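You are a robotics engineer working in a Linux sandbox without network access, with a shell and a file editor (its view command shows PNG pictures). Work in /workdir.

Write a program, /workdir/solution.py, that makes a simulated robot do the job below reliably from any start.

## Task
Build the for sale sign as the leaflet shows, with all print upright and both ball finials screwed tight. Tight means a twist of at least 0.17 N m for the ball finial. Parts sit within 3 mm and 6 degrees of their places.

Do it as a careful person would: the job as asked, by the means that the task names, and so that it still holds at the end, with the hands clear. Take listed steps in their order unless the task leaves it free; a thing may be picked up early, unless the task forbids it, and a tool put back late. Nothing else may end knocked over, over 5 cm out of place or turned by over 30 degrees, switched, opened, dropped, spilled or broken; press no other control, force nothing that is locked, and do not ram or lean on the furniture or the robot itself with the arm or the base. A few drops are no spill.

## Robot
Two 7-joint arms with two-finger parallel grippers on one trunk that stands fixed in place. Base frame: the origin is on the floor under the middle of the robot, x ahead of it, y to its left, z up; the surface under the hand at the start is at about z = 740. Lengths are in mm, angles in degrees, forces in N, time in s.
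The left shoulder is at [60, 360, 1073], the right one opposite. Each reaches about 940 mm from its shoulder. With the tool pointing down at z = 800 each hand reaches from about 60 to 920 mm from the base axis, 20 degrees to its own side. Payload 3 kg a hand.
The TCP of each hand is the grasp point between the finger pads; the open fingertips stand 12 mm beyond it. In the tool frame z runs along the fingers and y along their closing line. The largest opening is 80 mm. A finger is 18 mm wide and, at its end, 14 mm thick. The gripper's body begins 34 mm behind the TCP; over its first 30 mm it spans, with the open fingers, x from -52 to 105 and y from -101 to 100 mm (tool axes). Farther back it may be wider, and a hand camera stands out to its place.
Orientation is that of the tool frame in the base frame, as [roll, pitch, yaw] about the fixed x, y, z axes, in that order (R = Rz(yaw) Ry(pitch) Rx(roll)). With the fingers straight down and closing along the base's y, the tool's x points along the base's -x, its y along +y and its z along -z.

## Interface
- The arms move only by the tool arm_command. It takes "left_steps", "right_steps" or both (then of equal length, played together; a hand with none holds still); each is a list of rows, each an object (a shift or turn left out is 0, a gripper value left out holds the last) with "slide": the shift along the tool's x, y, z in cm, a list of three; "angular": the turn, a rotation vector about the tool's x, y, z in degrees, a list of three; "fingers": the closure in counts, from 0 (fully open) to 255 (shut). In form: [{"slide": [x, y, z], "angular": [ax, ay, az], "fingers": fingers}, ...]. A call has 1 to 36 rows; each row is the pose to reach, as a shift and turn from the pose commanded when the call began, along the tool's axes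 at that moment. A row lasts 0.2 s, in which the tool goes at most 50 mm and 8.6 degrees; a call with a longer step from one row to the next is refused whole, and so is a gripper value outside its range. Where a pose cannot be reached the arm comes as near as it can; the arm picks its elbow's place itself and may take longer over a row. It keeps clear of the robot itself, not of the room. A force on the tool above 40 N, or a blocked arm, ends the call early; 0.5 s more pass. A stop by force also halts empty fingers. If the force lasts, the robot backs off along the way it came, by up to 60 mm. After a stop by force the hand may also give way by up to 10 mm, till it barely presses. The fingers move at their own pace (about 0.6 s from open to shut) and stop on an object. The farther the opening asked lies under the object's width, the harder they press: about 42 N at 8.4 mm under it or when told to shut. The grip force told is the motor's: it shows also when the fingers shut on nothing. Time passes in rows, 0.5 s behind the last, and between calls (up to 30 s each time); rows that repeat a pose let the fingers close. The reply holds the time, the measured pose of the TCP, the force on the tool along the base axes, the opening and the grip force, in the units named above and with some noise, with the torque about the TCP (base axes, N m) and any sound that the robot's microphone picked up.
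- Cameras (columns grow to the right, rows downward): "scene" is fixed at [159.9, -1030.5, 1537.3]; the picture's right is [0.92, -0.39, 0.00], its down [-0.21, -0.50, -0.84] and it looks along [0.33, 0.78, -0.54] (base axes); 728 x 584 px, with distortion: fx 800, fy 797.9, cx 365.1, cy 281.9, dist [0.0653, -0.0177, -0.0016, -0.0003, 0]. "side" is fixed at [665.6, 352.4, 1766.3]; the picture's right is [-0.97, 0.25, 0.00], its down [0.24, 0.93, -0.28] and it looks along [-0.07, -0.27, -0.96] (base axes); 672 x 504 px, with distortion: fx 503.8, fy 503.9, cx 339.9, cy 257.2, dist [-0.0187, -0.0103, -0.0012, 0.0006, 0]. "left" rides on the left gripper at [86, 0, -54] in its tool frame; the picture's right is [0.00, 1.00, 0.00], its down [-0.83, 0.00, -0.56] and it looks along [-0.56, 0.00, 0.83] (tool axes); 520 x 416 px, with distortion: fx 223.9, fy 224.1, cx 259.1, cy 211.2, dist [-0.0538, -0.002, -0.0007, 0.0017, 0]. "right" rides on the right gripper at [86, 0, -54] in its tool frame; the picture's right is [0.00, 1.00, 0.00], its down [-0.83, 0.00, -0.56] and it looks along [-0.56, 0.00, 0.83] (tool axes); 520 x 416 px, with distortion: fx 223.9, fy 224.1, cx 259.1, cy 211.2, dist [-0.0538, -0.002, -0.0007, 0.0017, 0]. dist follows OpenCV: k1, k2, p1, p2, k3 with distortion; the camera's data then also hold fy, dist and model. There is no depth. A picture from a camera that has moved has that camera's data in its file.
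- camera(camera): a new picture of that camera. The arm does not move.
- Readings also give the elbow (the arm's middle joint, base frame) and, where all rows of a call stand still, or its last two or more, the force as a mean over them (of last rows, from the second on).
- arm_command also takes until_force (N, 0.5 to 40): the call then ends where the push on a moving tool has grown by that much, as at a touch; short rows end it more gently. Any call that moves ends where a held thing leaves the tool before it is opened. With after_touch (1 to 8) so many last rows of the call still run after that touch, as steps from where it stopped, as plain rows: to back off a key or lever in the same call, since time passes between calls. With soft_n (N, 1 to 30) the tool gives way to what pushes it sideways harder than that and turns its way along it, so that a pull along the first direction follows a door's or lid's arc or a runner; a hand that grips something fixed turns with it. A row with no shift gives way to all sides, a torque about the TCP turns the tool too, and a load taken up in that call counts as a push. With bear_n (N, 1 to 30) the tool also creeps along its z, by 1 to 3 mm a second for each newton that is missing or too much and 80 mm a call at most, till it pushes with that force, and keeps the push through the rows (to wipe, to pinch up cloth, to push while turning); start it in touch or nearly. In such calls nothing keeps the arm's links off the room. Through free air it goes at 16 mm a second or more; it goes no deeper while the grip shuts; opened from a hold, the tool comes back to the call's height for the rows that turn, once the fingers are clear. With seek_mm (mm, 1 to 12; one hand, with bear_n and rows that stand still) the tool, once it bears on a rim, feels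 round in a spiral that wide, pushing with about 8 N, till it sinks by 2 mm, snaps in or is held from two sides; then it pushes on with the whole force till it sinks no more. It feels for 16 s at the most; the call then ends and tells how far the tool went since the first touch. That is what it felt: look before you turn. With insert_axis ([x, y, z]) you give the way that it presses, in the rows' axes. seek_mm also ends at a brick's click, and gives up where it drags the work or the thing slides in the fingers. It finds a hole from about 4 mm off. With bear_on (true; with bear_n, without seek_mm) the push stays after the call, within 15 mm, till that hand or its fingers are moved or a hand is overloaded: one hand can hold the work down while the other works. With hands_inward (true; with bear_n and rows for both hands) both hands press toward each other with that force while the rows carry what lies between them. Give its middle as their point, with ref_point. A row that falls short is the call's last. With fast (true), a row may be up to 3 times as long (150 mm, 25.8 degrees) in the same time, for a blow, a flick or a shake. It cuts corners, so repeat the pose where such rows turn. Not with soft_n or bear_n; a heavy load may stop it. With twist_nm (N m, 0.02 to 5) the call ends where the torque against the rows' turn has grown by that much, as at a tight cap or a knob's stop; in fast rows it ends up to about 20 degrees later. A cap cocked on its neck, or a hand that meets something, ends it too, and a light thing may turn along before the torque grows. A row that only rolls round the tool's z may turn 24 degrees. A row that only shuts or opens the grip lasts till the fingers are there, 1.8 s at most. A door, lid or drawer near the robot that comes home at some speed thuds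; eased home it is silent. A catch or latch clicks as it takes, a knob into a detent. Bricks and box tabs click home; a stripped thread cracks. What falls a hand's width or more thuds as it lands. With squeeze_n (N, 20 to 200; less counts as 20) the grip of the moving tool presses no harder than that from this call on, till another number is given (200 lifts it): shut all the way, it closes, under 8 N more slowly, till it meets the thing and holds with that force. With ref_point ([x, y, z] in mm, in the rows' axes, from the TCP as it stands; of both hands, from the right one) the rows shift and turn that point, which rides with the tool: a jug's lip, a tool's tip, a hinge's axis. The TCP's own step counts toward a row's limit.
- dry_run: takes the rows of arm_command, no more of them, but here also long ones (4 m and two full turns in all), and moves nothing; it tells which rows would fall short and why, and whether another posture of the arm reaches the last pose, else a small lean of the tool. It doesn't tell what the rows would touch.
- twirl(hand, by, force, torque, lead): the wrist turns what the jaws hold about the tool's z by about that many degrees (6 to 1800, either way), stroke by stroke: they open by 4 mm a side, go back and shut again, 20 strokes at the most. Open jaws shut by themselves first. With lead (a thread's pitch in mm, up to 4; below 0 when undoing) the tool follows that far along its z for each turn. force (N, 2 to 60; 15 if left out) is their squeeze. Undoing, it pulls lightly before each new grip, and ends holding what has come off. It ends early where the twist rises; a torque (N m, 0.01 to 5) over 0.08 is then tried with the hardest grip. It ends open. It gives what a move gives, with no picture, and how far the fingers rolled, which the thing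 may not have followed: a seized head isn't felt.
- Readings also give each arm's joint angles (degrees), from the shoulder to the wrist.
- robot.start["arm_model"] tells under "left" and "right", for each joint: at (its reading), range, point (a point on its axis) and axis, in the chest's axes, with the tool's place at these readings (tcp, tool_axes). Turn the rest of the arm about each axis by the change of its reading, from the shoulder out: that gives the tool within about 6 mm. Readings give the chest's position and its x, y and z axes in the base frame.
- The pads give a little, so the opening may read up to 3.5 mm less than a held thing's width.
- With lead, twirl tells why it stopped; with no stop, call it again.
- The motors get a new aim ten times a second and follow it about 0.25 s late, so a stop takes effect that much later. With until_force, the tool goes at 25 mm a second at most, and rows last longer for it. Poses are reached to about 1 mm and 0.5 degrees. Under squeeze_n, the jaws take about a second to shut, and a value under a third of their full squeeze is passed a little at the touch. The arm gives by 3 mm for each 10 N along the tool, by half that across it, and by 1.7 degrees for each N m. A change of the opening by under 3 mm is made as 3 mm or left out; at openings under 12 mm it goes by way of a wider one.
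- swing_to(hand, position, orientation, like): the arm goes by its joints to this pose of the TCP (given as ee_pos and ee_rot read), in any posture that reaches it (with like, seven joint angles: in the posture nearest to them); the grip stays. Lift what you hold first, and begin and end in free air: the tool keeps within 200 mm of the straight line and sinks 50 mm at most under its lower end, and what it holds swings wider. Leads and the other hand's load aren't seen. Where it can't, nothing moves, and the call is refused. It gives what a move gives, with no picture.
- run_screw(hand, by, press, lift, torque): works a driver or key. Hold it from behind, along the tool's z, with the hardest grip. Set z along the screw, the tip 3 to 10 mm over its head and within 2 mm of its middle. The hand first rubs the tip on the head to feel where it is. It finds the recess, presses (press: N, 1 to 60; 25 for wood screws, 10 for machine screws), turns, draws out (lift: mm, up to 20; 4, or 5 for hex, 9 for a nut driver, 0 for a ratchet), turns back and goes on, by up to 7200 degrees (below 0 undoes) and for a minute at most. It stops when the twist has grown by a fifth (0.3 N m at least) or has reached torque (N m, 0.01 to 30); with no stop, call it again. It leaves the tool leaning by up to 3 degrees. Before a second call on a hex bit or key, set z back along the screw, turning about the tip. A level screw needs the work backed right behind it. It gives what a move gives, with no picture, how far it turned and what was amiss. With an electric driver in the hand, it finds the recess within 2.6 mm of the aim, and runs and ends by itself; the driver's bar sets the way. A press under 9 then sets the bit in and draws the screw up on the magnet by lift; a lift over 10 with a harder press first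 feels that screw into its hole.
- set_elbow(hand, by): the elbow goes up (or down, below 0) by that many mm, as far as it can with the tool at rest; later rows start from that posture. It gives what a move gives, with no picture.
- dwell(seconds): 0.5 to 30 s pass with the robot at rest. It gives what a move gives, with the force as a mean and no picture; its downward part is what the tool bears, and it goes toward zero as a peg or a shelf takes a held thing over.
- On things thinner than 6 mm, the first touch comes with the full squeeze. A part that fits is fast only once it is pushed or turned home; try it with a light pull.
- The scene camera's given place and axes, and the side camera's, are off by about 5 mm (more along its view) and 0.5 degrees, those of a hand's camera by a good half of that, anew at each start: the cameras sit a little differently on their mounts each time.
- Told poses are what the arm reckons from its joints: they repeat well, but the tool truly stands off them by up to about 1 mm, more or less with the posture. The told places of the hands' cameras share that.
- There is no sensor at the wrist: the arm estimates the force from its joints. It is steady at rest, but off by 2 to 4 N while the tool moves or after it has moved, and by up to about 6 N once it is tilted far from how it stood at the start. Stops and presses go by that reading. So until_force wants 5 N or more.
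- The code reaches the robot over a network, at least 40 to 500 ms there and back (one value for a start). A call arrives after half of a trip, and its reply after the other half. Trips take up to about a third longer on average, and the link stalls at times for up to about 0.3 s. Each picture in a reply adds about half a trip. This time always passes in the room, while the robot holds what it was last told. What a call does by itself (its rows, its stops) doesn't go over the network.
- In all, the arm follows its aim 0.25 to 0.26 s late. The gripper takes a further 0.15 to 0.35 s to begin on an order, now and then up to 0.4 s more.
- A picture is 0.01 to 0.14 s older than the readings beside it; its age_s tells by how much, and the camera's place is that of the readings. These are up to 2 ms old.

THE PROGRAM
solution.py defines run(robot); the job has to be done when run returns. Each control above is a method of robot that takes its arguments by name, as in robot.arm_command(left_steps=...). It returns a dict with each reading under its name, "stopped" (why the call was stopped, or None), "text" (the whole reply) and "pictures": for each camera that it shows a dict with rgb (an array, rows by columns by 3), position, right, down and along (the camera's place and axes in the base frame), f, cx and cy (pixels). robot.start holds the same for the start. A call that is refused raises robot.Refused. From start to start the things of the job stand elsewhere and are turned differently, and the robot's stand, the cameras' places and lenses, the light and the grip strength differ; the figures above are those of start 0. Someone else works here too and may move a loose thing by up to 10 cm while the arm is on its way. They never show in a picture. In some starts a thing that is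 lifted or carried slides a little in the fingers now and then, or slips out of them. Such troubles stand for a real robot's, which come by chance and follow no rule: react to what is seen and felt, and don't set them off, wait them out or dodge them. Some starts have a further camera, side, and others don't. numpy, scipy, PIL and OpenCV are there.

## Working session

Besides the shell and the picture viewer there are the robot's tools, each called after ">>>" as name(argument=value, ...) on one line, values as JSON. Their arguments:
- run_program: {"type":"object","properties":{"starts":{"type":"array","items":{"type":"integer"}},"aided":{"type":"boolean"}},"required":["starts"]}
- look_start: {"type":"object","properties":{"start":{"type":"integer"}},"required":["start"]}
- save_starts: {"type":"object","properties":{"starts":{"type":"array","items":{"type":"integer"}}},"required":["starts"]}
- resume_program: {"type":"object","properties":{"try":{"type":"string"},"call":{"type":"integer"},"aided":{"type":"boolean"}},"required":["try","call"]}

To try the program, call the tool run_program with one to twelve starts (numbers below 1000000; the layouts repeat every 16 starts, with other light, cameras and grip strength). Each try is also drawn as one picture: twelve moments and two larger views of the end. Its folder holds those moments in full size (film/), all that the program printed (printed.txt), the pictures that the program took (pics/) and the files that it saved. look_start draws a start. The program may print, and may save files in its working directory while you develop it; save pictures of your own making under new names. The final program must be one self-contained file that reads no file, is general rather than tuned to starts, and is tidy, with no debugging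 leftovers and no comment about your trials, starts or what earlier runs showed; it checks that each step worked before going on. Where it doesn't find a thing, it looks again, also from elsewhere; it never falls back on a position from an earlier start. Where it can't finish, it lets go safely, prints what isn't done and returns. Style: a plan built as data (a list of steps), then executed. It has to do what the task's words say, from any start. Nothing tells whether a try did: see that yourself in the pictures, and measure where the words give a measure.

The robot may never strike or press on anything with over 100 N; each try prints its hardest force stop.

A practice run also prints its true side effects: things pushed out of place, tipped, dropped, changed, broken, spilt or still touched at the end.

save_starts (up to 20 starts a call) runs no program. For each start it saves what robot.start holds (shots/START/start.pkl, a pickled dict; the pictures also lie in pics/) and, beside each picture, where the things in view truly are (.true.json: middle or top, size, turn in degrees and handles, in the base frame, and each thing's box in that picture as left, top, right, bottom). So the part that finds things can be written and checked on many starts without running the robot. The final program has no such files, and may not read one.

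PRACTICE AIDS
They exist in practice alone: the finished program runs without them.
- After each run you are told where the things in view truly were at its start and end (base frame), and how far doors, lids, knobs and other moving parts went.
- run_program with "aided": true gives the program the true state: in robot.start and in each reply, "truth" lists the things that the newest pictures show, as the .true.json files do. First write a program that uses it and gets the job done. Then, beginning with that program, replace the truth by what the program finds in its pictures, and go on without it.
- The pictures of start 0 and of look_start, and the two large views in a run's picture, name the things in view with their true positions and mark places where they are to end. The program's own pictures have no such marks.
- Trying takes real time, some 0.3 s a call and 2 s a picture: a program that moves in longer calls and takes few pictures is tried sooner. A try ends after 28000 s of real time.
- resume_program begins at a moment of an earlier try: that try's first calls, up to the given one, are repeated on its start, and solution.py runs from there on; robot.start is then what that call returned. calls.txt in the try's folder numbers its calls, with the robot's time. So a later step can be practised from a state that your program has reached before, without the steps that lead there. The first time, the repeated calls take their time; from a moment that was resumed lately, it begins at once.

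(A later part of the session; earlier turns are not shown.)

```bash
cd /workdir; cat src/h_builder.py
```

```text
# ---------------------------------------------------------------- getting about and looking

PARK = (330, 600, TRANSIT)
# Poses for looking over the table, for the left arm: x, y, z, yaw and lean.
SURVEY = [(440, 420, 1110, 0, 0), (660, 430, 1110, 0, 0), (660, 170, 1110, 0, 0), (440, 100, 1110, 0, 0),
          (720, 110, 1100, 180, -25), (770, 380, 1100, 180, -25)]
SECOND_SURVEY = [(480, 300, 1080, 0, -30), (540, 20, 1080, 0, -30), (620, 60, 1080, 180, -10), (830, 240, 1090, 180, -35),
                 (620, 440, 1080, 180, -10)]


def points_of(kind, at):
    return carry(at @ kind.boxes[0], np.vstack([CORNERS, CORNERS / 2]))


class Crew:
    """The two arms, with what they hold and what they know. Takes them about and has them look."""

    def __init__(self, robot):
        self.robot, self.arms = robot, {side: Arm(robot, side) for side in ("left", "right")}
        self.scene = Scene({side: inv(arm.at) @ told_pose(robot.start["pictures"][side]) for side, arm in self.arms.items()})
        self.planner = Planner({side: arm.chain for side, arm in self.arms.items()}, self.scene.things)
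        self.tones = {}                 # how the table last looked to each camera
        self.lost = {}                  # the parts that have to be looked for, and where each was last
        self.held = self.hold = None    # the part in a hand, and the Choice with which it is held

    def holding(self):
        """The arm that holds a part; the part's pose is brought up to date."""
        if self.held:
            arm = self.arms[self.hold.side]
            self.held.pose = arm.at @ inv(self.hold.grip)
            return arm

    def lose(self, part):
        self.lost[part], part.pose, part.fitted, part.steps = part.pose, None, False, ()
        if part is self.held:
            self.held = self.hold = None

    def widest(self, part, tool, openings):
        """The first of these openings at which the fingers touch nothing."""
        gaps = clearance(tool @ hand_boxes(np.minimum(openings, 80))[:, :6], self.planner.obstacles(part)[1:])
        return min(80, next((opening for opening, gap in zip(openings, gaps) if gap > 2), openings[-1]))

    def let_go(self):
        arm, part, width = self.holding(), self.held, self.hold.width
        self.held = self.hold = None
        arm.grip(self.widest(part, arm.at, width + np.array([14, 9, FINGER_ROOM])))
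        arm.lift(50, until_force=20)

    # ---- getting about

    def rise(self, arm):
        """Takes a hand straight up out of the work."""
        if arm.aim[2, 3] > TRANSIT - 25:
            return
        load = self.held.boxes() if arm is self.holding() else NO_BOXES
        height = max(self.planner.sky() - bounds(np.concatenate([arm.hand(), load]))[0][:, 2].min(), 0)
        hover = moved(arm.aim, height * UP)
        if len(load):
            snug = clearance(load[None], self.planner.obstacles(self.held)[1:])[0] < 0
            if not arm.lift(height if snug else min(height, 25), until_force=15):
                part = self.held
                self.let_go()
                self.lose(part)
                raise Trouble(f"the {part.name} is caught")
        arm.follow(line(arm.aim, hover) + line(hover, self.planner.perches(arm.side, hover[None])[0]))

    def park(self, arm):
        home = pose(arm.own(*PARK), pointing(arm.own(0, 45, 0)[1]))
        if apart(arm.at, home)[0] > 20:
            self.rise(arm)
            arm.swing(home)

    def use(self, side):
        """One arm, with the other out of its way."""
        self.park(self.arms[other_side(side)])
        return self.arms[side]

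    def travel(self, arm, reach):
        self.rise(arm)
        if not arm.swing(reach.perch, reach.joints):
            self.planner.shunned.append(reach.tool)
            raise Trouble(f"the {arm.side} arm cannot swing to its place")

    # ---- looking

    def look(self, arm):
        self.holding()
        picture = self.robot.camera(camera=arm.side)["pictures"][arm.side]
        blinds = np.concatenate([arm.hand()[:6], [arm.at @ PALM], self.arms[other_side(arm.side)].boxes()])
        view = View(picture, arm.side, arm.at, self.scene.mounts, blinds, self.scene.boxes(), self.tones.get(arm.side))
        self.tones[arm.side] = view.table_tone
        compare(self, arm, blinds)  #DEV
        return view

    def free_sides(self):
        return [side for side in ("right", "left") if not self.held or side != self.hold.side]

    def tour(self, stations):
        """Views from high over the table."""
        views = []
        for side in self.free_sides():
            arm = self.use(side)
            self.rise(arm)
            arm.grip(80)
            views += [self.look(arm) for x, y, z, yaw, lean in stations if arm.swing(pose(arm.own(x, y, z), pointing(yaw, lean)))]
        return views

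    def visit(self, arm, lookout):
        """Takes an open hand to a lookout; tells whether it got there."""
        self.rise(arm)
        if arm.opening < 75:
            arm.grip(80)
        return arm.swing(lookout.perch, lookout.joints) and arm.follow(line(arm.aim, lookout.hover) + line(lookout.hover, lookout.tool, 25))

    def circle(self, points, distance, *seen, sides=None):
        """Views of some points from above and from several sides. The things `seen` are those looked at."""
        blinds = self.scene.boxes(*seen)
        plans = [(side, list(itertools.islice(self.planner.lookouts(side, points, distance, 55, blinds), 3)))
                 for side in sides or self.free_sides()]
        views = []
        for side, lookouts in sorted(plans, key=lambda plan: sum(lookout.cost - 40 for lookout in plan[1])):
            if len(views) < 3:
                views += [self.look(self.arms[side]) for lookout in lookouts if self.visit(self.use(side), lookout)]
        return views

    def close_views(self, part, at):
        return self.circle(points_of(part.kind, at), 170 + part.kind.size.max() / 3, part)

    def survey(self):
        """Finds all things, and how the cameras sit on the hands."""
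        scene = self.scene
        for stations in (SURVEY, SURVEY + SECOND_SURVEY, SURVEY + SECOND_SURVEY):
            for thing in scene.things:
                thing.pose = None
            views, missing = self.tour(stations), ["base"]
            if "base" not in scene.survey(views, "base", "leaflet"):
                for side in self.arms:
                    views += self.circle(points_of(scene.base.kind, scene.base.pose), 380, scene.base, sides=[side])
                missing = scene.survey(views, "rack", "stand", *LOOSE) if scene.calibrate(views) else missing
            log('SURVEY missing',missing,{k:(m[:3,3].round(1),rotvec(m[:3,:3]).round(2).tolist()) for k,m in scene.mounts.items()})  #DEV
            if not missing:
                self.planner.clutter = clutter_in(views, scene.boxes())
                return
        raise Lost("not found: " + ", ".join(missing))

    def measure(self, part, rough):
        """Takes a close look at a part that is about at a pose; tells whether it is there."""
        views = self.close_views(part, rough)
        part.pose = self.scene.identify(part, views, rough) if views else None
        if part.pose is None:
            return False
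        for step in pending(self.scene.things)[:1]:
            seat = self.scene.base.pose @ pose(step.seat)
            if step.part == part.name and np.less(misfit(part.kind, part.pose, seat), (2.4, 5)).all():
                part.pose, part.fitted, part.steps = seat, True, (step,)
        if part.holder and not np.less(misfit(part.kind, part.pose, self.lost.get(part, rough)), (8, 10)).all():
            part.holder = None
        return True

    def take_stock(self):
        """Looks over the table anew, and hunts for the parts that are not where they were."""
        scene, views = self.scene, []
        for stations in (SURVEY, SECOND_SURVEY, SURVEY):
            views = views[-12:] + self.tour(stations)
            missing = [holder for holder in scene.named("base", "rack", "stand")
                       if not scene.follow(holder, views) and len(scene.group(holder)) > 1]
            for part in scene.parts():
                if part is not self.held and not scene.shows(part, views) and not scene.shows(part, self.close_views(part, part.pose)):
                    self.lose(part)
            for part, last in list(self.lost.items()):
                if any(self.measure(part, rough) for rough in scene.traces(part, views, last)):
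                    del self.lost[part]
            missing += self.lost
            if not missing:
                return
        raise Lost("not found: " + ", ".join(thing.name for thing in missing))

    def watch(self, later, dip):
        """Has the free hand watch the held part, which is going to move to a pose; returns that hand's arm."""
        arm, part = self.holding(), self.held
        observer = self.arms[other_side(arm.side)]
        there = later @ self.hold.grip
        postures = arm.chain.solve(there[None], arm.joints[None])[0][0], arm.joints
        busy = np.concatenate([link_boxes(arm.chain, joints) for joints in postures]
                              + [between(there, moved(arm.at, 60 * UP), share) @ hand_boxes(60) for share in (0, 0.3, 0.6, 1)])
        points = points_of(part.kind, part.pose @ pose((0, 0, -8), np.diag((1, 1, min(1, 70 / part.kind.size[2])))))
        blinds = np.concatenate([self.scene.boxes(part, *self.scene.named("rod")), arm.boxes()])
        lookouts = self.planner.lookouts(observer.side, points, 150 + part.kind.size.max() / 2.5, dip, blinds, busy, arm.at[:3, 1])
        for lookout in itertools.islice(lookouts, 4):
            log('   lookout',round(lookout.cost,1),carry(inv(arm.at),carry(lookout.tool,LENS)))  #DEV
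            if self.visit(observer, lookout):
                return observer
        raise Trouble(f"the {observer.side} hand gets no view of the {part.name}")

    def sign_views(self, focus, *arms):
        """Views by some hands, made to agree with the sign. The first must show it."""
        views = [self.look(arm) for arm in arms]
        good = [view for view in views if self.scene.anchor(view, focus)]
        if views[0] not in good:
            self.planner.shunned.append(arms[0].at)
            raise Trouble("the sign is not where it was")
        return good

    def gauge(self, observer, at_sign=False):
        """Measures how the held part sits between the fingers."""
        arm, part = self.holding(), self.held
        views = self.sign_views(part.boxes(), observer, arm) if at_sign else [self.look(observer), self.look(arm)]
        match = self.scene.in_hand(part, views, arm.at)
        d = inv(arm.at) @ match.pose @ self.hold.grip  #DEV
        log('   gauge',d[:3,3],rotvec(d[:3,:3]),'s',round(match.score(),2),round(match.agreement,2),'foot',match.pose[:3,3])  #DEV
        if match.score() < SEEN:
            self.planner.shunned.append(observer.at)
            raise Trouble(f"the {part.name} is not seen between the fingers")
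        part.pose, self.hold = match.pose, self.hold._replace(grip=inv(match.pose) @ arm.at)

    def confirm(self, part, seat, views):
        """Makes sure that a part sits in its seat; if the views leave a doubt, by a close look."""
        part.pose = seat
        if not self.scene.seated(part, views, seat):
            views = [view for view in self.close_views(part, seat) if self.scene.anchor(view, part.boxes())]
            if not self.scene.seated(part, views, seat):
                return False
        return True


# ---------------------------------------------------------------- doing the work

TIGHT = 0.25            # N m
THREAD = 1.25           # mm a turn
MOST_TROUBLES = 8       # in one step of the plan
MOST_MOVES = 24
# Where to try for a hole, off the place at which it is seen: along the part, across it, and turned.
NUDGES = [(0, 0, 0), (0, 0, 0), (0, 0.7, 0), (0, -0.7, 0), (0.7, 0, 0), (-0.7, 0, 0), (0, 0, 0.45), (0, 0, -0.45),
          (0.6, 0.7, 0), (-0.6, -0.7, 0), (0.6, -0.7, 0), (-0.6, 0.7, 0), (0, 1.3, 0), (0, -1.3, 0)]


class Builder(Crew):
    """Carries out the plan, looking before and after each move of a part."""

    def __init__(self, robot):
        super().__init__(robot)
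        self.site = None        # where the base still has to go
        self.awkward = []       # parts that are to be set within easy reach as soon as that can be done

    # ---- picking and placing

    def take(self, part, choice):
        """Picks a part up."""
        arm, reach = self.use(choice.side), choice.reach
        log('TAKE',part.name,choice.side,round(choice.cost),'w',choice.width,choice.grip[:3,3],'z',choice.grip[:3,2],'tilt',round(np.degrees(np.arccos(-reach.tool[2,2].clip(-1,1)))))  #DEV
        self.travel(arm, reach)
        self.planner.shunned.append(reach.tool)
        way = unit(UP - reach.tool[2, 1] * reach.tool[:3, 1])
        above = moved(reach.tool, 60 * way)
        arm.grip(self.widest(part, above, [80, 60, 40, choice.width + 8]))
        views = [self.look(arm)]
        arm.go(max(reach.hover, moved(above, 20 * UP), key=lambda at: at[2, 3]))
        arm.ease_to(above)
        shift = self.scene.sighted(part, views + [self.look(arm)], reach.tool)
        if shift is None:
            self.lose(part)
            raise Trouble(f"the {part.name} is not where it was")
        tool = shift @ reach.tool
        arm.grip(self.widest(part, tool, choice.width + np.array([24, 16, 10, FINGER_ROOM])))
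        arm.ease_to(moved(tool, 20 * way))
        skimming = np.ptp(carry(inv(tool) @ part.boxes()[0], CORNERS)[:, 2]) < 9
        arm.go(moved(tool, -3 * skimming * way), 3, until_force=6 if skimming else 8)
        grasped = (arm.at - tool)[:3, 3] @ way < 2.5
        if grasped:
            arm.grip(0)
            grasped = arm.pinches(choice.width)
        if not grasped:
            arm.grip(self.widest(part, tool, choice.width + np.array([16, 10, FINGER_ROOM])))
            arm.go(moved(arm.aim, 40 * way), until_force=20)
            self.lose(part)
            raise Trouble(f"the fingers have missed the {part.name}")
        self.planner.shunned.pop()
        arm.width, part.holder = choice.width, None
        self.held, self.hold = part, choice._replace(cost=0.0, grip=choice.grip @ pose((inv(tool) @ arm.at)[:3, 3] * (1, 0, 1)))
        self.rise(arm)

    def present(self, reach, height):
        """Brings the held part to a height over its place, with the other hand watching; returns that hand's arm."""
        arm = self.use(self.hold.side)
        self.travel(arm, reach)
        over = moved(reach.part, height * UP) @ self.hold.grip
        arm.go(max(moved(reach.hover, 25 * UP), over, key=lambda at: at[2, 3]))
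        if not arm.go(over, until_force=10):
            arm.lift(25)
        return self.watch(reach.tool @ inv(self.hold.grip), 30)

    def set_down(self, reach):
        """Sets the held part on the table."""
        part, arm = self.held, self.holding()
< truncated lines 297-301 >
...t):
            part.pose = reach.part
            self.lose(part)
            raise Trouble(f"the {part.name} has not stayed where it was set down")

    def hand_over(self, reach, choice):
        """Gives the held part to the other hand."""
        part, giver = self.held, self.use(self.hold.side)
        self.travel(giver, reach)
        taker = self.watch(reach.part, 15)
        self.gauge(taker)
        tool = part.pose @ choice.grip
        if room_between(self.hold, [choice])[0] < 0.5 or apart(tool, choice.reach.tool)[1] > 15:
            return
        back = tool @ pose((0, 0, -STAND_OFF))
        self.travel(taker, choice.reach._replace(perch=back, tool=reach.tool))
        self.planner.shunned.append(reach.tool)
        taker.grip(min(choice.width + 14, 80))
        taker.go(tool @ pose((0, 0, -70)), 20)
        grasped = taker.go(tool, until_force=8)
        if grasped:
            taker.grip(0)
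        if not (grasped and taker.pinches(choice.width)):
            taker.grip(min(choice.width + 14, 80))
            taker.go(back, 15)
            raise Trouble(f"the {taker.side} hand has missed the {part.name}")
        self.planner.shunned.pop()
        width, self.hold, taker.width = self.hold.width, choice._replace(cost=0.0), choice.width
        giver.grip(min(width + 14, 80))
        giver.go(giver.aim @ pose((0, 0, -60)), until_force=14)
        giver.go(giver.aim @ pose((0, 0, 60 - STAND_OFF)), 20)
        taker.follow([taker.aim])

    def headroom(self, seat, step):
        """How far above its seat the hand has to let go of the held part; None if it cannot take it there."""
        for _, reach in self.planner.with_grips(self.held, [self.hold], Site(seat[None], np.zeros(1), step.slide), -1.5):
            return (reach.tool @ inv(self.hold.grip) - seat)[2, 3]

    def foot(self, seat):
        """How high the held part's foot is above its seat, at the highest corner."""
        return carry(inv(seat) @ self.held.pose, frame(*self.held.kind.size[:2], 0))[:, 2].max()

    def enter(self, seat, step, observer):
        """Gets the foot of the held part into the mouth of its seat; tells whether that worked."""
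        arm, mouth = self.holding(), moved(seat, step.depth * UP)
        for x, y, yaw in NUDGES:
            if self.headroom(seat, step) is None:
                return False
            arm.land(mouth @ flat(x, y, 2.5, yaw) @ self.hold.grip)
            arm.lift(-7.5, 1.2, until_force=5)
            self.holding()
            if step.feel and self.foot(mouth) > -1.6:
                arm.seek()
            self.gauge(observer, True)
            log('   poke',(x,y,yaw),'foot',round(self.foot(mouth),1),(inv(mouth)@self.held.pose)[:3,3])  #DEV
            if self.foot(mouth) < -1.6:
                return True
            arm.lift(7, 4)
        return False

    def sink(self, seat, step, observer):
        """Lowers the held part from the mouth as far as the hand can follow; tells whether that worked."""
        arm = self.holding()
        for x, y, yaw in NUDGES[1:9]:
            height = self.headroom(seat, step)
            if height is None:
                return False
            way = (moved(seat, height * UP) @ self.hold.grip - arm.at)[2, 3]
            if way < -12:
                arm.lift(way + 8, until_force=7)
            if not arm.stopped or way >= -12:
                arm.lift((moved(seat, (height or -2.5) * UP) @ self.hold.grip - arm.at)[2, 3], 2, until_force=6)
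            self.gauge(observer, True)
            left = self.foot(seat)
            log('   sink','left',round(left,1),'of',round(height,1))  #DEV
            if left < height + 2.2:
                return True
            if step.feel:
                arm.seek()
            else:
                arm.go(seat @ flat(x, y, left + 1.5, yaw) @ self.hold.grip, 1.5, until_force=10)
        return False

    def insert(self, reach, step):
        """Puts the held part into its seat and lets go of it."""
        part, arm, seat = self.held, self.holding(), reach.part
        observer = self.present(reach, step.depth + 14)
        self.gauge(observer, True)
        if self.headroom(seat, step) is None:
            return
        arm.ease_to(moved(seat, (step.depth + 7) * UP) @ self.hold.grip)
        self.gauge(observer, True)
        if not (self.enter(seat, step, observer) and self.sink(seat, step, observer)):
            self.planner.shunned.append(reach.tool)
            raise Trouble(f"the {part.name} does not go in")
        self.let_go()
        part.pose = seat
        views = [view for view in map(self.look, (observer, arm)) if self.scene.anchor(view, part.boxes())]
        self.rise(observer)
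        if not self.confirm(part, seat, views):
            self.lose(part)
            raise Trouble(f"the {part.name} does not sit in its seat")
        part.fitted, part.steps = True, (step,)

    def fetch(self, part, choice, end):
        """Slides a lying round part nearer."""
        arm, reach = self.use(choice.side), choice.reach
        log('FETCH',part.name)  #DEV
        self.travel(arm, reach)
        arm.go(reach.hover, opening=50)
        arm.ease_to(moved(reach.tool, 20 * UP))
        if arm.go(reach.tool, 3, until_force=8):
            arm.grip(0)
            arm.go(end, 6, until_force=10)
            arm.grip(50)
        arm.lift(30, 10)
        rough = moved(part.pose, (end - reach.tool)[:3, 3])
        if not self.measure(part, rough):
            part.pose = rough
            self.lose(part)
            raise Trouble(f"the {part.name} has rolled away")

    # ---- making room

    def clear(self, part):
        """Brings an awkward part nearer or to the open table, if it can be got at now; tells whether it did."""
        planner = self.planner
        at, keep_free = (planner.base.pose, NO_BOXES) if self.site is None else (self.site, planner.sweep(self.site))
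        bearable = AWKWARD if self.site is None and planner.spare("post") else 3 * AWKWARD
        starts = [start for start in planner.choices(part, [site_of(part)]) if start.reach.cost < bearable]
        ways = list(planner.relays(part, starts, *planner.outlook(part, at), keep_free)) if starts else []
        if ways:
            start, move = min(ways, key=lambda way: way[0].cost + way[1].cost)
            self.take(part, start)
            self.set_down(move.reach)
            self.awkward.remove(part)
            return True
        pull = planner.fetch(part)
        if pull and pull[0].cost < 30:
            self.fetch(part, *pull)
            return True
        return False

    def haul(self):
        """Slides the base to its site by the two rods."""
        base, arms, hauls = self.scene.base, list(self.arms.values()), self.planner.hauls(self.site)
        if not hauls:
            self.site = None
            return
        log('HAUL')  #DEV
        for arm in arms:
            self.park(arm)
        for arm in arms:
            self.travel(arm, hauls[arm.side])
        self.sign_views(self.scene.boxes(*self.scene.things[3:]), arms[0])
        start, shares = base.pose, np.linspace(0, 1, 37)[1:]
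        grips = [inv(start) @ hauls[arm.side].tool for arm in arms]
        together(arms, [[between(arm.aim, hauls[arm.side].hover, share) for share in shares[3::4]] for arm in arms], 40)
        if together(arms, [[between(arm.aim, start @ grip, share) for share in shares[2::3]] for arm, grip in zip(arms, grips)]):
            for arm in arms:
                arm.grip(0)
        if all(arm.pinches(8) for arm in arms):
            together(arms, [[between(start, self.site, share) @ grip for share in shares] for grip in grips])
            at = between(*(arm.at @ inv(grip) for arm, grip in zip(arms, grips)), 0.5)
            shift_along(self.scene.things, base, flat(*at[:2, 3], TABLE, yaw_of(at)))
        for arm in arms:
            arm.grip(40)
        together(arms, [[moved(arm.aim, 150 * share * UP) for share in shares[3::4]] for arm in arms])
        if not self.scene.follow(base, self.circle(points_of(base.kind, base.pose), 380, *self.planner.sign())):
            raise Trouble("the base is not where it was slid")
        if np.less(apart(base.pose, self.site), (10, 4)).all():
            self.site = None

    def review(self):
        """Notes which loose parts lie in the base's way or will be hemmed in."""
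        planner = self.planner
        self.awkward = planner.hemmed_in(planner.base.pose if self.site is None else self.site)
        if self.site is not None:
            self.awkward += [part for part in planner.loose() if part not in self.awkward
                             and clearance(part.boxes()[None], planner.sweep(self.site), 20.0)[0] < 15]
        log('AWKWARD',[p.name for p in self.awkward])  #DEV

    def make_room(self, step):
        """Does one thing that makes room for the steps to come, if any is due; tells whether it did."""
        if self.held:
            if self.held.name == step.part and self.site is None:
                return False
            self.put_away()
            return True
        self.awkward = [part for part in self.awkward if not part.fitted and (part.name != step.part or self.site is not None)]
        if any(self.clear(part) for part in list(self.awkward)):
            return True
        if self.site is not None:
            self.haul()
            return True
        return False

    def put_away(self):
        move = self.planner.put_away(self.held, self.hold)
        if not move:
            raise Lost(f"there is no place for the {self.held.name}")
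        self.set_down(move.reach)

    # ---- the steps of the plan

    def fit(self, step):
        """Takes a part one stage nearer to its seat."""
        planner, seat = self.planner, self.planner.seat(step)
        if not self.held:
            routes = [(part, choice) for part in planner.spare(step.part) if (choice := planner.route(part, seat))]
            if routes:
                return self.take(*min(routes, key=lambda route: route[1].cost))
            for part in planner.spare(step.part):
                if pull := planner.fetch(part):
                    return self.fetch(part, *pull)
            self.lose(planner.spare(step.part)[0])
            raise Trouble(f"no arm has a way to bring the {step.part}")
        self.holding()
        move = planner.onward(self.held, self.hold, seat)
        log('MOVE',move and (move.goal,round(move.cost),round(np.degrees(np.arccos(-move.reach.tool[2,2].clip(-1,1)))),move.taker and (move.taker.grip[:3,3],move.taker.grip[:3,2],move.taker.width)))  #DEV
        if not move:
            self.put_away()
        elif move.goal == "seat":
            self.insert(move.reach, step)
        elif move.goal == "hand":
            self.hand_over(move.reach, move.taker)
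        else:
            self.set_down(move.reach)

    def screw(self, step):
        """Turns a finial down its rod till it is tight."""
        part = next(thing for thing in self.scene.things if PLAN[PLAN.index(step) - 1] in thing.steps)
        side, reach = self.planner.upright_reach(part, part.pose, 14)
        arm, tight = self.use(side), False
        self.travel(arm, reach)
        arm.go(reach.hover, opening=45)
        arm.ease_to(reach.tool)
        for _ in range(6):
            reply = self.robot.twirl(hand=side, by=1800, force=20, torque=TIGHT, lead=THREAD)
            arm.note(reply)
            tight = "rose to the torque" in reply["text"]
            if tight or (reach.tool - arm.at)[2, 3] > 14:
                break
        log('   screwed',tight,(arm.at-reach.tool)[:3,3])  #DEV
        arm.grip(45)
        arm.lift(45, 10)
        set_on = part.pose
        if not (tight and self.confirm(part, self.scene.base.pose @ pose(step.seat), [])):
            part.pose = set_on
            raise Trouble(f"the {part.name} is not tight")
        part.steps += (step,)

    def inspect(self):
        """Looks the finished sign over; a part that has not stayed in its seat is to be fitted anew."""
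        base = self.scene.base
        views = self.circle(carry(base.pose, frame(300, 100, 60)), 330, *self.planner.sign())
        views = [view for view in views if self.scene.anchor(view, base.boxes())]
        for part in self.scene.parts():
            if not self.confirm(part, part.pose, views):
                self.lose(part)
        if self.lost:
            raise Trouble("a part has not stayed in its seat")

    def advance(self, step):
        if step is None:
            self.inspect()
        elif isinstance(step, Screw):
            self.screw(step)
        elif not self.make_room(step):
            self.fit(step)

    def recover(self):
        """Gets the hands out of the work after a surprise, and learns anew how things stand."""
        for _ in range(3):
            try:
                arm = self.holding()
                if arm and not arm.width:
                    self.lose(self.held)
                for arm in sorted(self.arms.values(), key=lambda arm: bool(arm.width)):
                    self.park(arm)
                self.take_stock()
                return self.review()
            except Trouble as trouble:
                log('TROUBLE again',trouble)  #DEV
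        raise Lost("the table cannot be looked over")

    def build(self):
        """Works through the plan, and last of all looks the sign over."""
        self.survey()
        site = Siting(self.planner).best()
        self.site = None if site is self.scene.base.pose else site
        log('SITE',(site-self.scene.base.pose)[:2,3],wrapped(yaw_of(site)-yaw_of(self.scene.base.pose)))  #DEV
        self.review()
        moves, troubles = Counter(), Counter()
        while True:
            step = next(iter(pending(self.scene.things)), None)
            moves[step] += 1
            try:
                self.advance(step)
                if step is None:
                    return
            except Trouble as trouble:
                log('TROUBLE',trouble)  #DEV
                troubles[step] += 1
                if troubles[step] > MOST_TROUBLES:
                    raise Lost(str(trouble))
                self.recover()
            if moves[step] > MOST_MOVES:
                raise Lost("a step makes no headway")

    def finish(self):
        """Lays down what is still held and takes the hands away."""
        with contextlib.suppress(Trouble, Lost):
            if self.held and self.holding().width:
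                self.put_away()
        for arm in self.arms.values():
            with contextlib.suppress(Trouble):
                self.park(arm)


def run(robot):
    robot = Spy(robot)  #DEV
    builder = Builder(robot)
    robot.builder = builder  #DEV
    try:
        builder.build()
    except (Trouble, Lost) as reason:
        left = [f"{type(step).__name__.lower()} {step.part}" for step in pending(builder.scene.things)]
        print(f"Stopped: {reason}. Not done: {', '.join(left) or 'the last check'}.")
    builder.finish()
```

```bash
cd /workdir; sed -n 292,304p src/h_builder.py; cat src/a_head.py src/b_kin.py src/g_arm.py
```

```text
        return self.watch(reach.tool @ inv(self.hold.grip), 30)

    def set_down(self, reach):
        """Sets the held part on the table."""
        part, arm = self.held, self.holding()
        self.gauge(self.present(reach, 25))
        arm.ease_to(moved(reach.part, 10 * UP) @ self.hold.grip)
        arm.lift(-16, 2, until_force=5)
        self.let_go()
        if not self.measure(part, reach.part):
            part.pose = reach.part
            self.lose(part)
            raise Trouble(f"the {part.name} has not stayed where it was set down")
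"""Builds the for sale sign of the leaflet with two arms and their hand cameras.

Lengths are in mm and angles in degrees. A pose is a 4 x 4 matrix.
"""
import contextlib
import copy
import functools
import itertools
from collections import Counter, namedtuple

import cv2
import numpy as np
from scipy import ndimage
from scipy.spatial.transform import Rotation

UP = np.array([0.0, 0.0, 1.0])
TABLE = 740.0


class Trouble(Exception):
    """A step did not work out."""


class Lost(Exception):
    """The work cannot go on."""


# ---------------------------------------------------------------- poses

def turn(axis, angle):
    """Rotation matrices about x, y or z for an angle or an array of angles."""
    angle = np.radians(angle)
    k = "xyz".index(axis)
    i, j = (k + 1) % 3, (k + 2) % 3
    rot = np.zeros(np.shape(angle) + (3, 3))
    rot[..., k, k] = 1
    rot[..., i, i] = rot[..., j, j] = np.cos(angle)
    rot[..., j, i] = np.sin(angle)
    rot[..., i, j] = -np.sin(angle)
    return rot


def pose(at=(0, 0, 0), rot=np.eye(3)):
    at = np.asarray(at, float)
    out = np.zeros(np.broadcast_shapes(at.shape[:-1], rot.shape[:-2]) + (4, 4))
    out[..., :3, :3], out[..., :3, 3], out[..., 3, 3] = rot, at, 1
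    return out


def flat(x, y, z, yaw=0.0):
    return pose((x, y, z), turn("z", yaw))


def moved(frame, shift):
    return pose(shift) @ frame


def carry(frame, points):
    return np.asarray(points, float) @ frame[:3, :3].T + frame[:3, 3]


def rotvec(rot):
    return Rotation.from_matrix(rot).as_rotvec(degrees=True)


def spun(vector):
    return Rotation.from_rotvec(vector, degrees=True).as_matrix()


def yaw_of(frame):
    return np.degrees(np.arctan2(frame[1, 0], frame[0, 0]))


def wrapped(angle):
    return (angle + 180.0) % 360.0 - 180.0


def unit(vector):
    return vector / np.maximum(np.linalg.norm(vector, axis=-1, keepdims=True), 1e-9)


def between(a, b, part):
    """The pose that lies this part of the way from a to b."""
    rot = a[:3, :3] @ spun(part * rotvec(a[:3, :3].T @ b[:3, :3]))
    return pose(a[:3, 3] + part * (b[:3, 3] - a[:3, 3]), rot)


def apart(a, b):
    """Distance and angle between two poses."""
    return np.linalg.norm(a[:3, 3] - b[:3, 3]), np.linalg.norm(rotvec(a[:3, :3].T @ b[:3, :3]))


def alike(poses, other):
    """Which poses are much the same as another."""
    close = np.linalg.norm(poses[..., :3, 3] - other[:3, 3], axis=-1) < 9
    return close & ((poses[..., :3, :3] * other[:3, :3]).sum((-2, -1)) > 2.9)


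def pointing(yaw, lean=0.0):
    """Tool pointing down, camera looking along yaw, the fingers leaning that way by lean."""
    return turn("z", yaw) @ turn("y", 180.0 - np.asarray(lean, float))


inv = np.linalg.inv


# ---------------------------------------------------------------- kinematics

UPPER_ARM = np.array([82.5, 0.0, 316.0])
FOREARM = np.array([-82.5, 0.0, 384.0])
WRIST = np.array([-88.0, 0.0, 207.1])
STRAIGHT_ELBOW = 26.76


class Chain:
    """Forward and closed-form inverse kinematics of one arm, in its joint readings."""

    def __init__(self, start, side):
        model = start["arm_model"][side]
        self.shoulder = np.array(start["chest position"]) + model["point"][0]
        way = np.sign(model["axis"][0][2])
        self.sign = np.array([way, 1, way, 1, way, 1, way])
        self.low, self.high = np.array(model["range"], float).T

    def frames(self, joints):
        """Poses of the elbow, the forearm's end, the wrist and the tool."""
        q = np.moveaxis(np.asarray(joints) * self.sign, -1, 0)
        upper = turn("z", q[0]) @ turn("y", q[1]) @ turn("z", q[2])
        lower = upper @ turn("y", q[3])
        fore = lower @ turn("z", q[4])
        wrist = fore @ turn("y", q[5])
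        elbow_at = self.shoulder + upper @ UPPER_ARM
        wrist_at = elbow_at + lower @ FOREARM
        tool = pose(wrist_at + wrist @ WRIST, wrist @ turn("z", q[6]))
        return pose(elbow_at, lower), pose(wrist_at, fore), pose(wrist_at, wrist), tool

    def slack(self, tools):
        """How many mm of stretch the arm has to spare at these tool poses."""
        way = tools[..., :3, 3] - WRIST[2] * tools[..., :3, 2] - self.shoulder
        along = (way * tools[..., :3, 2]).sum(-1)
        across = np.sqrt(np.maximum((way * way).sum(-1) - along ** 2, 0)) + WRIST[0]
        return np.linalg.norm(UPPER_ARM) + np.linalg.norm(FOREARM) - np.hypot(along, across)

    def solve(self, tools, near=None):
        """The easiest posture for each tool pose and its strain (inf where there is none)."""
        rolls = np.arange(self.low[6] + 4, self.high[6] - 3, 3.0)
        back = turn("z", -rolls * self.sign[6])
        offset = np.einsum("nij,kj->nki", tools[:, :3, :3], back @ WRIST)
        way = tools[:, None, :3, 3] - offset - self.shoulder
        a, b = np.linalg.norm(UPPER_ARM), np.linalg.norm(FOREARM)
        bend = ((way * way).sum(-1) - a * a - b * b) / (2 * a * b)
        n, k = np.nonzero(abs(bend) < 1)
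        q4 = STRAIGHT_ELBOW + np.degrees(np.arccos(bend[n, k]))
        wrist = tools[n, :3, :3] @ back[k]
        seen = np.einsum("nji,nj->ni", wrist, way[n, k])
        span = turn("y", -q4) @ UPPER_ARM + FOREARM
        ok = abs(seen[:, 1]) < abs(span[:, 0])
        n, k, q4, wrist, seen, span = (np.concatenate([v[ok]] * 2) for v in (n, k, q4, wrist, seen, span))
        q5 = np.degrees(np.arcsin(-seen[:, 1] / span[:, 0]))
        q5[len(n) // 2:] = wrapped(180 - q5[len(n) // 2:])
        q6 = np.arctan2(span[:, 0] * np.cos(np.radians(q5)), span[:, 2]) - np.arctan2(seen[:, 0], seen[:, 2])
        q6 = wrapped(np.degrees(q6) - 70) + 70
        upper = wrist @ turn("y", -q6) @ turn("z", -q5) @ turn("y", -q4)
        lean = np.where(upper[:, 0, 2] < 0, -1.0, 1.0)
        q1 = np.degrees(np.arctan2(lean * upper[:, 1, 2], lean * upper[:, 0, 2]))
        q2 = lean * np.degrees(np.arccos(np.clip(upper[:, 2, 2], -1, 1)))
        q3 = np.degrees(np.arctan2(lean * upper[:, 2, 1], -lean * upper[:, 2, 0]))
        q = np.stack([q1, q2, q3, q4, q5, q6, rolls[k] * self.sign[6]], -1) * self.sign
        room = np.minimum(q - self.low, self.high - q)
        swivel = np.degrees(np.arcsin(np.clip(upper[:, 2, 1], -1, 1)))
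        strain = (swivel / 35) ** 2 + (q3 / 90) ** 2 + (q5 / 110) ** 2 + (np.maximum(0, 28 - room) ** 2).sum(1) / 150
        strain += (np.maximum(0, 50 - q4) / 12) ** 2
        strain[room.min(1) < 4] = np.inf
        rank = strain if near is None else strain * 0.2 + (((q - near[n]) / 15) ** 2).sum(1)
        order = np.argsort(-rank)
        joints, strains = np.zeros((len(tools), 7)), np.full(len(tools), np.inf)
        joints[n[order]], strains[n[order]] = q[order], strain[order]
        return joints, strains




# ---------------------------------------------------------------- the arms

def counts(opening):
    return int(round(255 * (1 - opening / 80)))


def line(start, end, step=40.0):
    """Poses from start to end, no more than step apart."""
    length, angle = apart(start, end)
    rows = int(max(length / step, angle / min(8, step))) + 1
    return [between(start, end, row / rows) for row in range(1, rows + 1)]


class Arm:
    """One arm with its last readings. `aim` is the pose that it was told to hold."""

    def __init__(self, robot, side):
        self.robot, self.side, self.chain = robot, side, Chain(robot.start, side)
        self.width = None       # of the part in its fingers
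        self.note(robot.start)

    def note(self, reply, path=None):
        """Takes in the reply to a move along a path; tells whether the hand got to its end."""
        rot = Rotation.from_euler("xyz", reply[self.side + "_ee_rot"], degrees=True)
        self.at, self.stopped = pose(reply[self.side + "_ee_pos"], rot.as_matrix()), reply["stopped"]
        self.joints, self.opening = np.array(reply[self.side + "_joint angles"]), reply[self.side + "_opening"]
        arrived = bool(path) and not self.stopped and max(apart(path[-1], self.at)) < 4
        if path and "on the row's line" in reply["text"]:
            passed = np.array([at for a, b in zip([self.aim] + path, path) for at in [a] + line(a, b, 0.2)])
            self.aim = passed[np.linalg.norm(passed[:, :3, 3] - self.at[:3, 3], axis=1).argmin()]
        else:
            self.aim = path[-1] if arrived else self.at
        if self.width and ("left the tool" in reply["text"] or not self.pinches(self.width)):
            self.width = None
            raise Trouble(f"the part has slipped out of the {self.side} hand")
        return arrived

    def pinches(self, width):
        return max(width - 3.6, 1.5) < self.opening < width + 2

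    def rows(self, path, opening=None):
        fingers = {} if opening is None else {"fingers": counts(opening)}
        return [{"slide": (step[:3, 3] / 10).tolist(), "angular": rotvec(step[:3, :3]).tolist(), **fingers}
                for step in inv(self.aim) @ np.array(path)]

    def follow(self, path, opening=None, **options):
        """Moves along the poses; tells whether it got to the last."""
        return all(self.note(self.robot.arm_command(**{self.side + "_steps": self.rows(piece, opening)}, **options), piece)
                   for piece in (path[first:first + 36] for first in range(0, len(path), 36)))

    def go(self, target, step=40.0, **options):
        return self.follow(line(self.aim, target, step), **options)

    def lift(self, height, step=40.0, **options):
        return self.go(moved(self.aim, height * UP), step, **options)

    def ease_to(self, target):
        """Goes to a pose among the things, gently enough to stop at a touch."""
        if not self.go(target, until_force=14):
            raise Trouble(f"the {self.side} hand is stopped on its way")

    def land(self, target, run_up=6.0):
        """Comes down on a pose exactly, allowing for what the arm stands off its aim on such a way."""
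        aim = target
        for _ in range(3):
            above = moved(aim, run_up * UP)
            if not self.follow(line(self.aim, above, 5) + line(above, aim, 2), until_force=8):
                return
            error = target @ inv(self.at)
            if np.linalg.norm((target - self.at)[:2, 3]) < 0.3 and apart(target, self.at)[1] < 0.2:
                return
            aim = error @ aim

    def seek(self):
        """Feels round for a hole under the held part."""
        rows = self.rows([self.aim] * 2)
        self.note(self.robot.arm_command(**{self.side + "_steps": rows}, bear_n=8, seek_mm=2.5,
                                         insert_axis=(-self.aim[2, :3]).tolist()))

    def grip(self, opening):
        self.width = None
        self.follow([self.aim], opening)

    def swing(self, target, joints=None, splits=2):
        """Goes to a pose high above the table by the joints, if need be in several stages."""
        joints = self.chain.solve(target[None])[0][0] if joints is None else joints
        angles = Rotation.from_matrix(target[:3, :3]).as_euler("xyz", degrees=True)
        try:
            return self.note(self.robot.swing_to(hand=self.side, position=target[:3, 3].tolist(),
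                                                 orientation=angles.tolist(), like=joints.tolist()), [target])
        except self.robot.Refused:
            half = (self.joints + joints) / 2
            stage = self.chain.frames(half)[3]
            stage[2, 3] = max(stage[2, 3], TRANSIT)
            return splits > 0 and self.swing(stage, half, splits - 1) and self.swing(target, joints, splits - 1)

    def hand(self):
        return self.at @ hand_boxes(self.opening)

    def boxes(self):
        return np.concatenate([self.hand(), link_boxes(self.chain, self.joints)])

    def own(self, x, y, z):
        """A place on this arm's side of the table."""
        return x, y * np.sign(self.chain.shoulder[1]), z


def together(arms, paths, opening=None, **options):
    """Moves both arms at once along paths of equal length; tells whether they got to the ends."""
    reply = arms[0].robot.arm_command(**{arm.side + "_steps": arm.rows(path, opening) for arm, path in zip(arms, paths)}, **options)
    return all([arm.note(reply, path) for arm, path in zip(arms, paths)])
```

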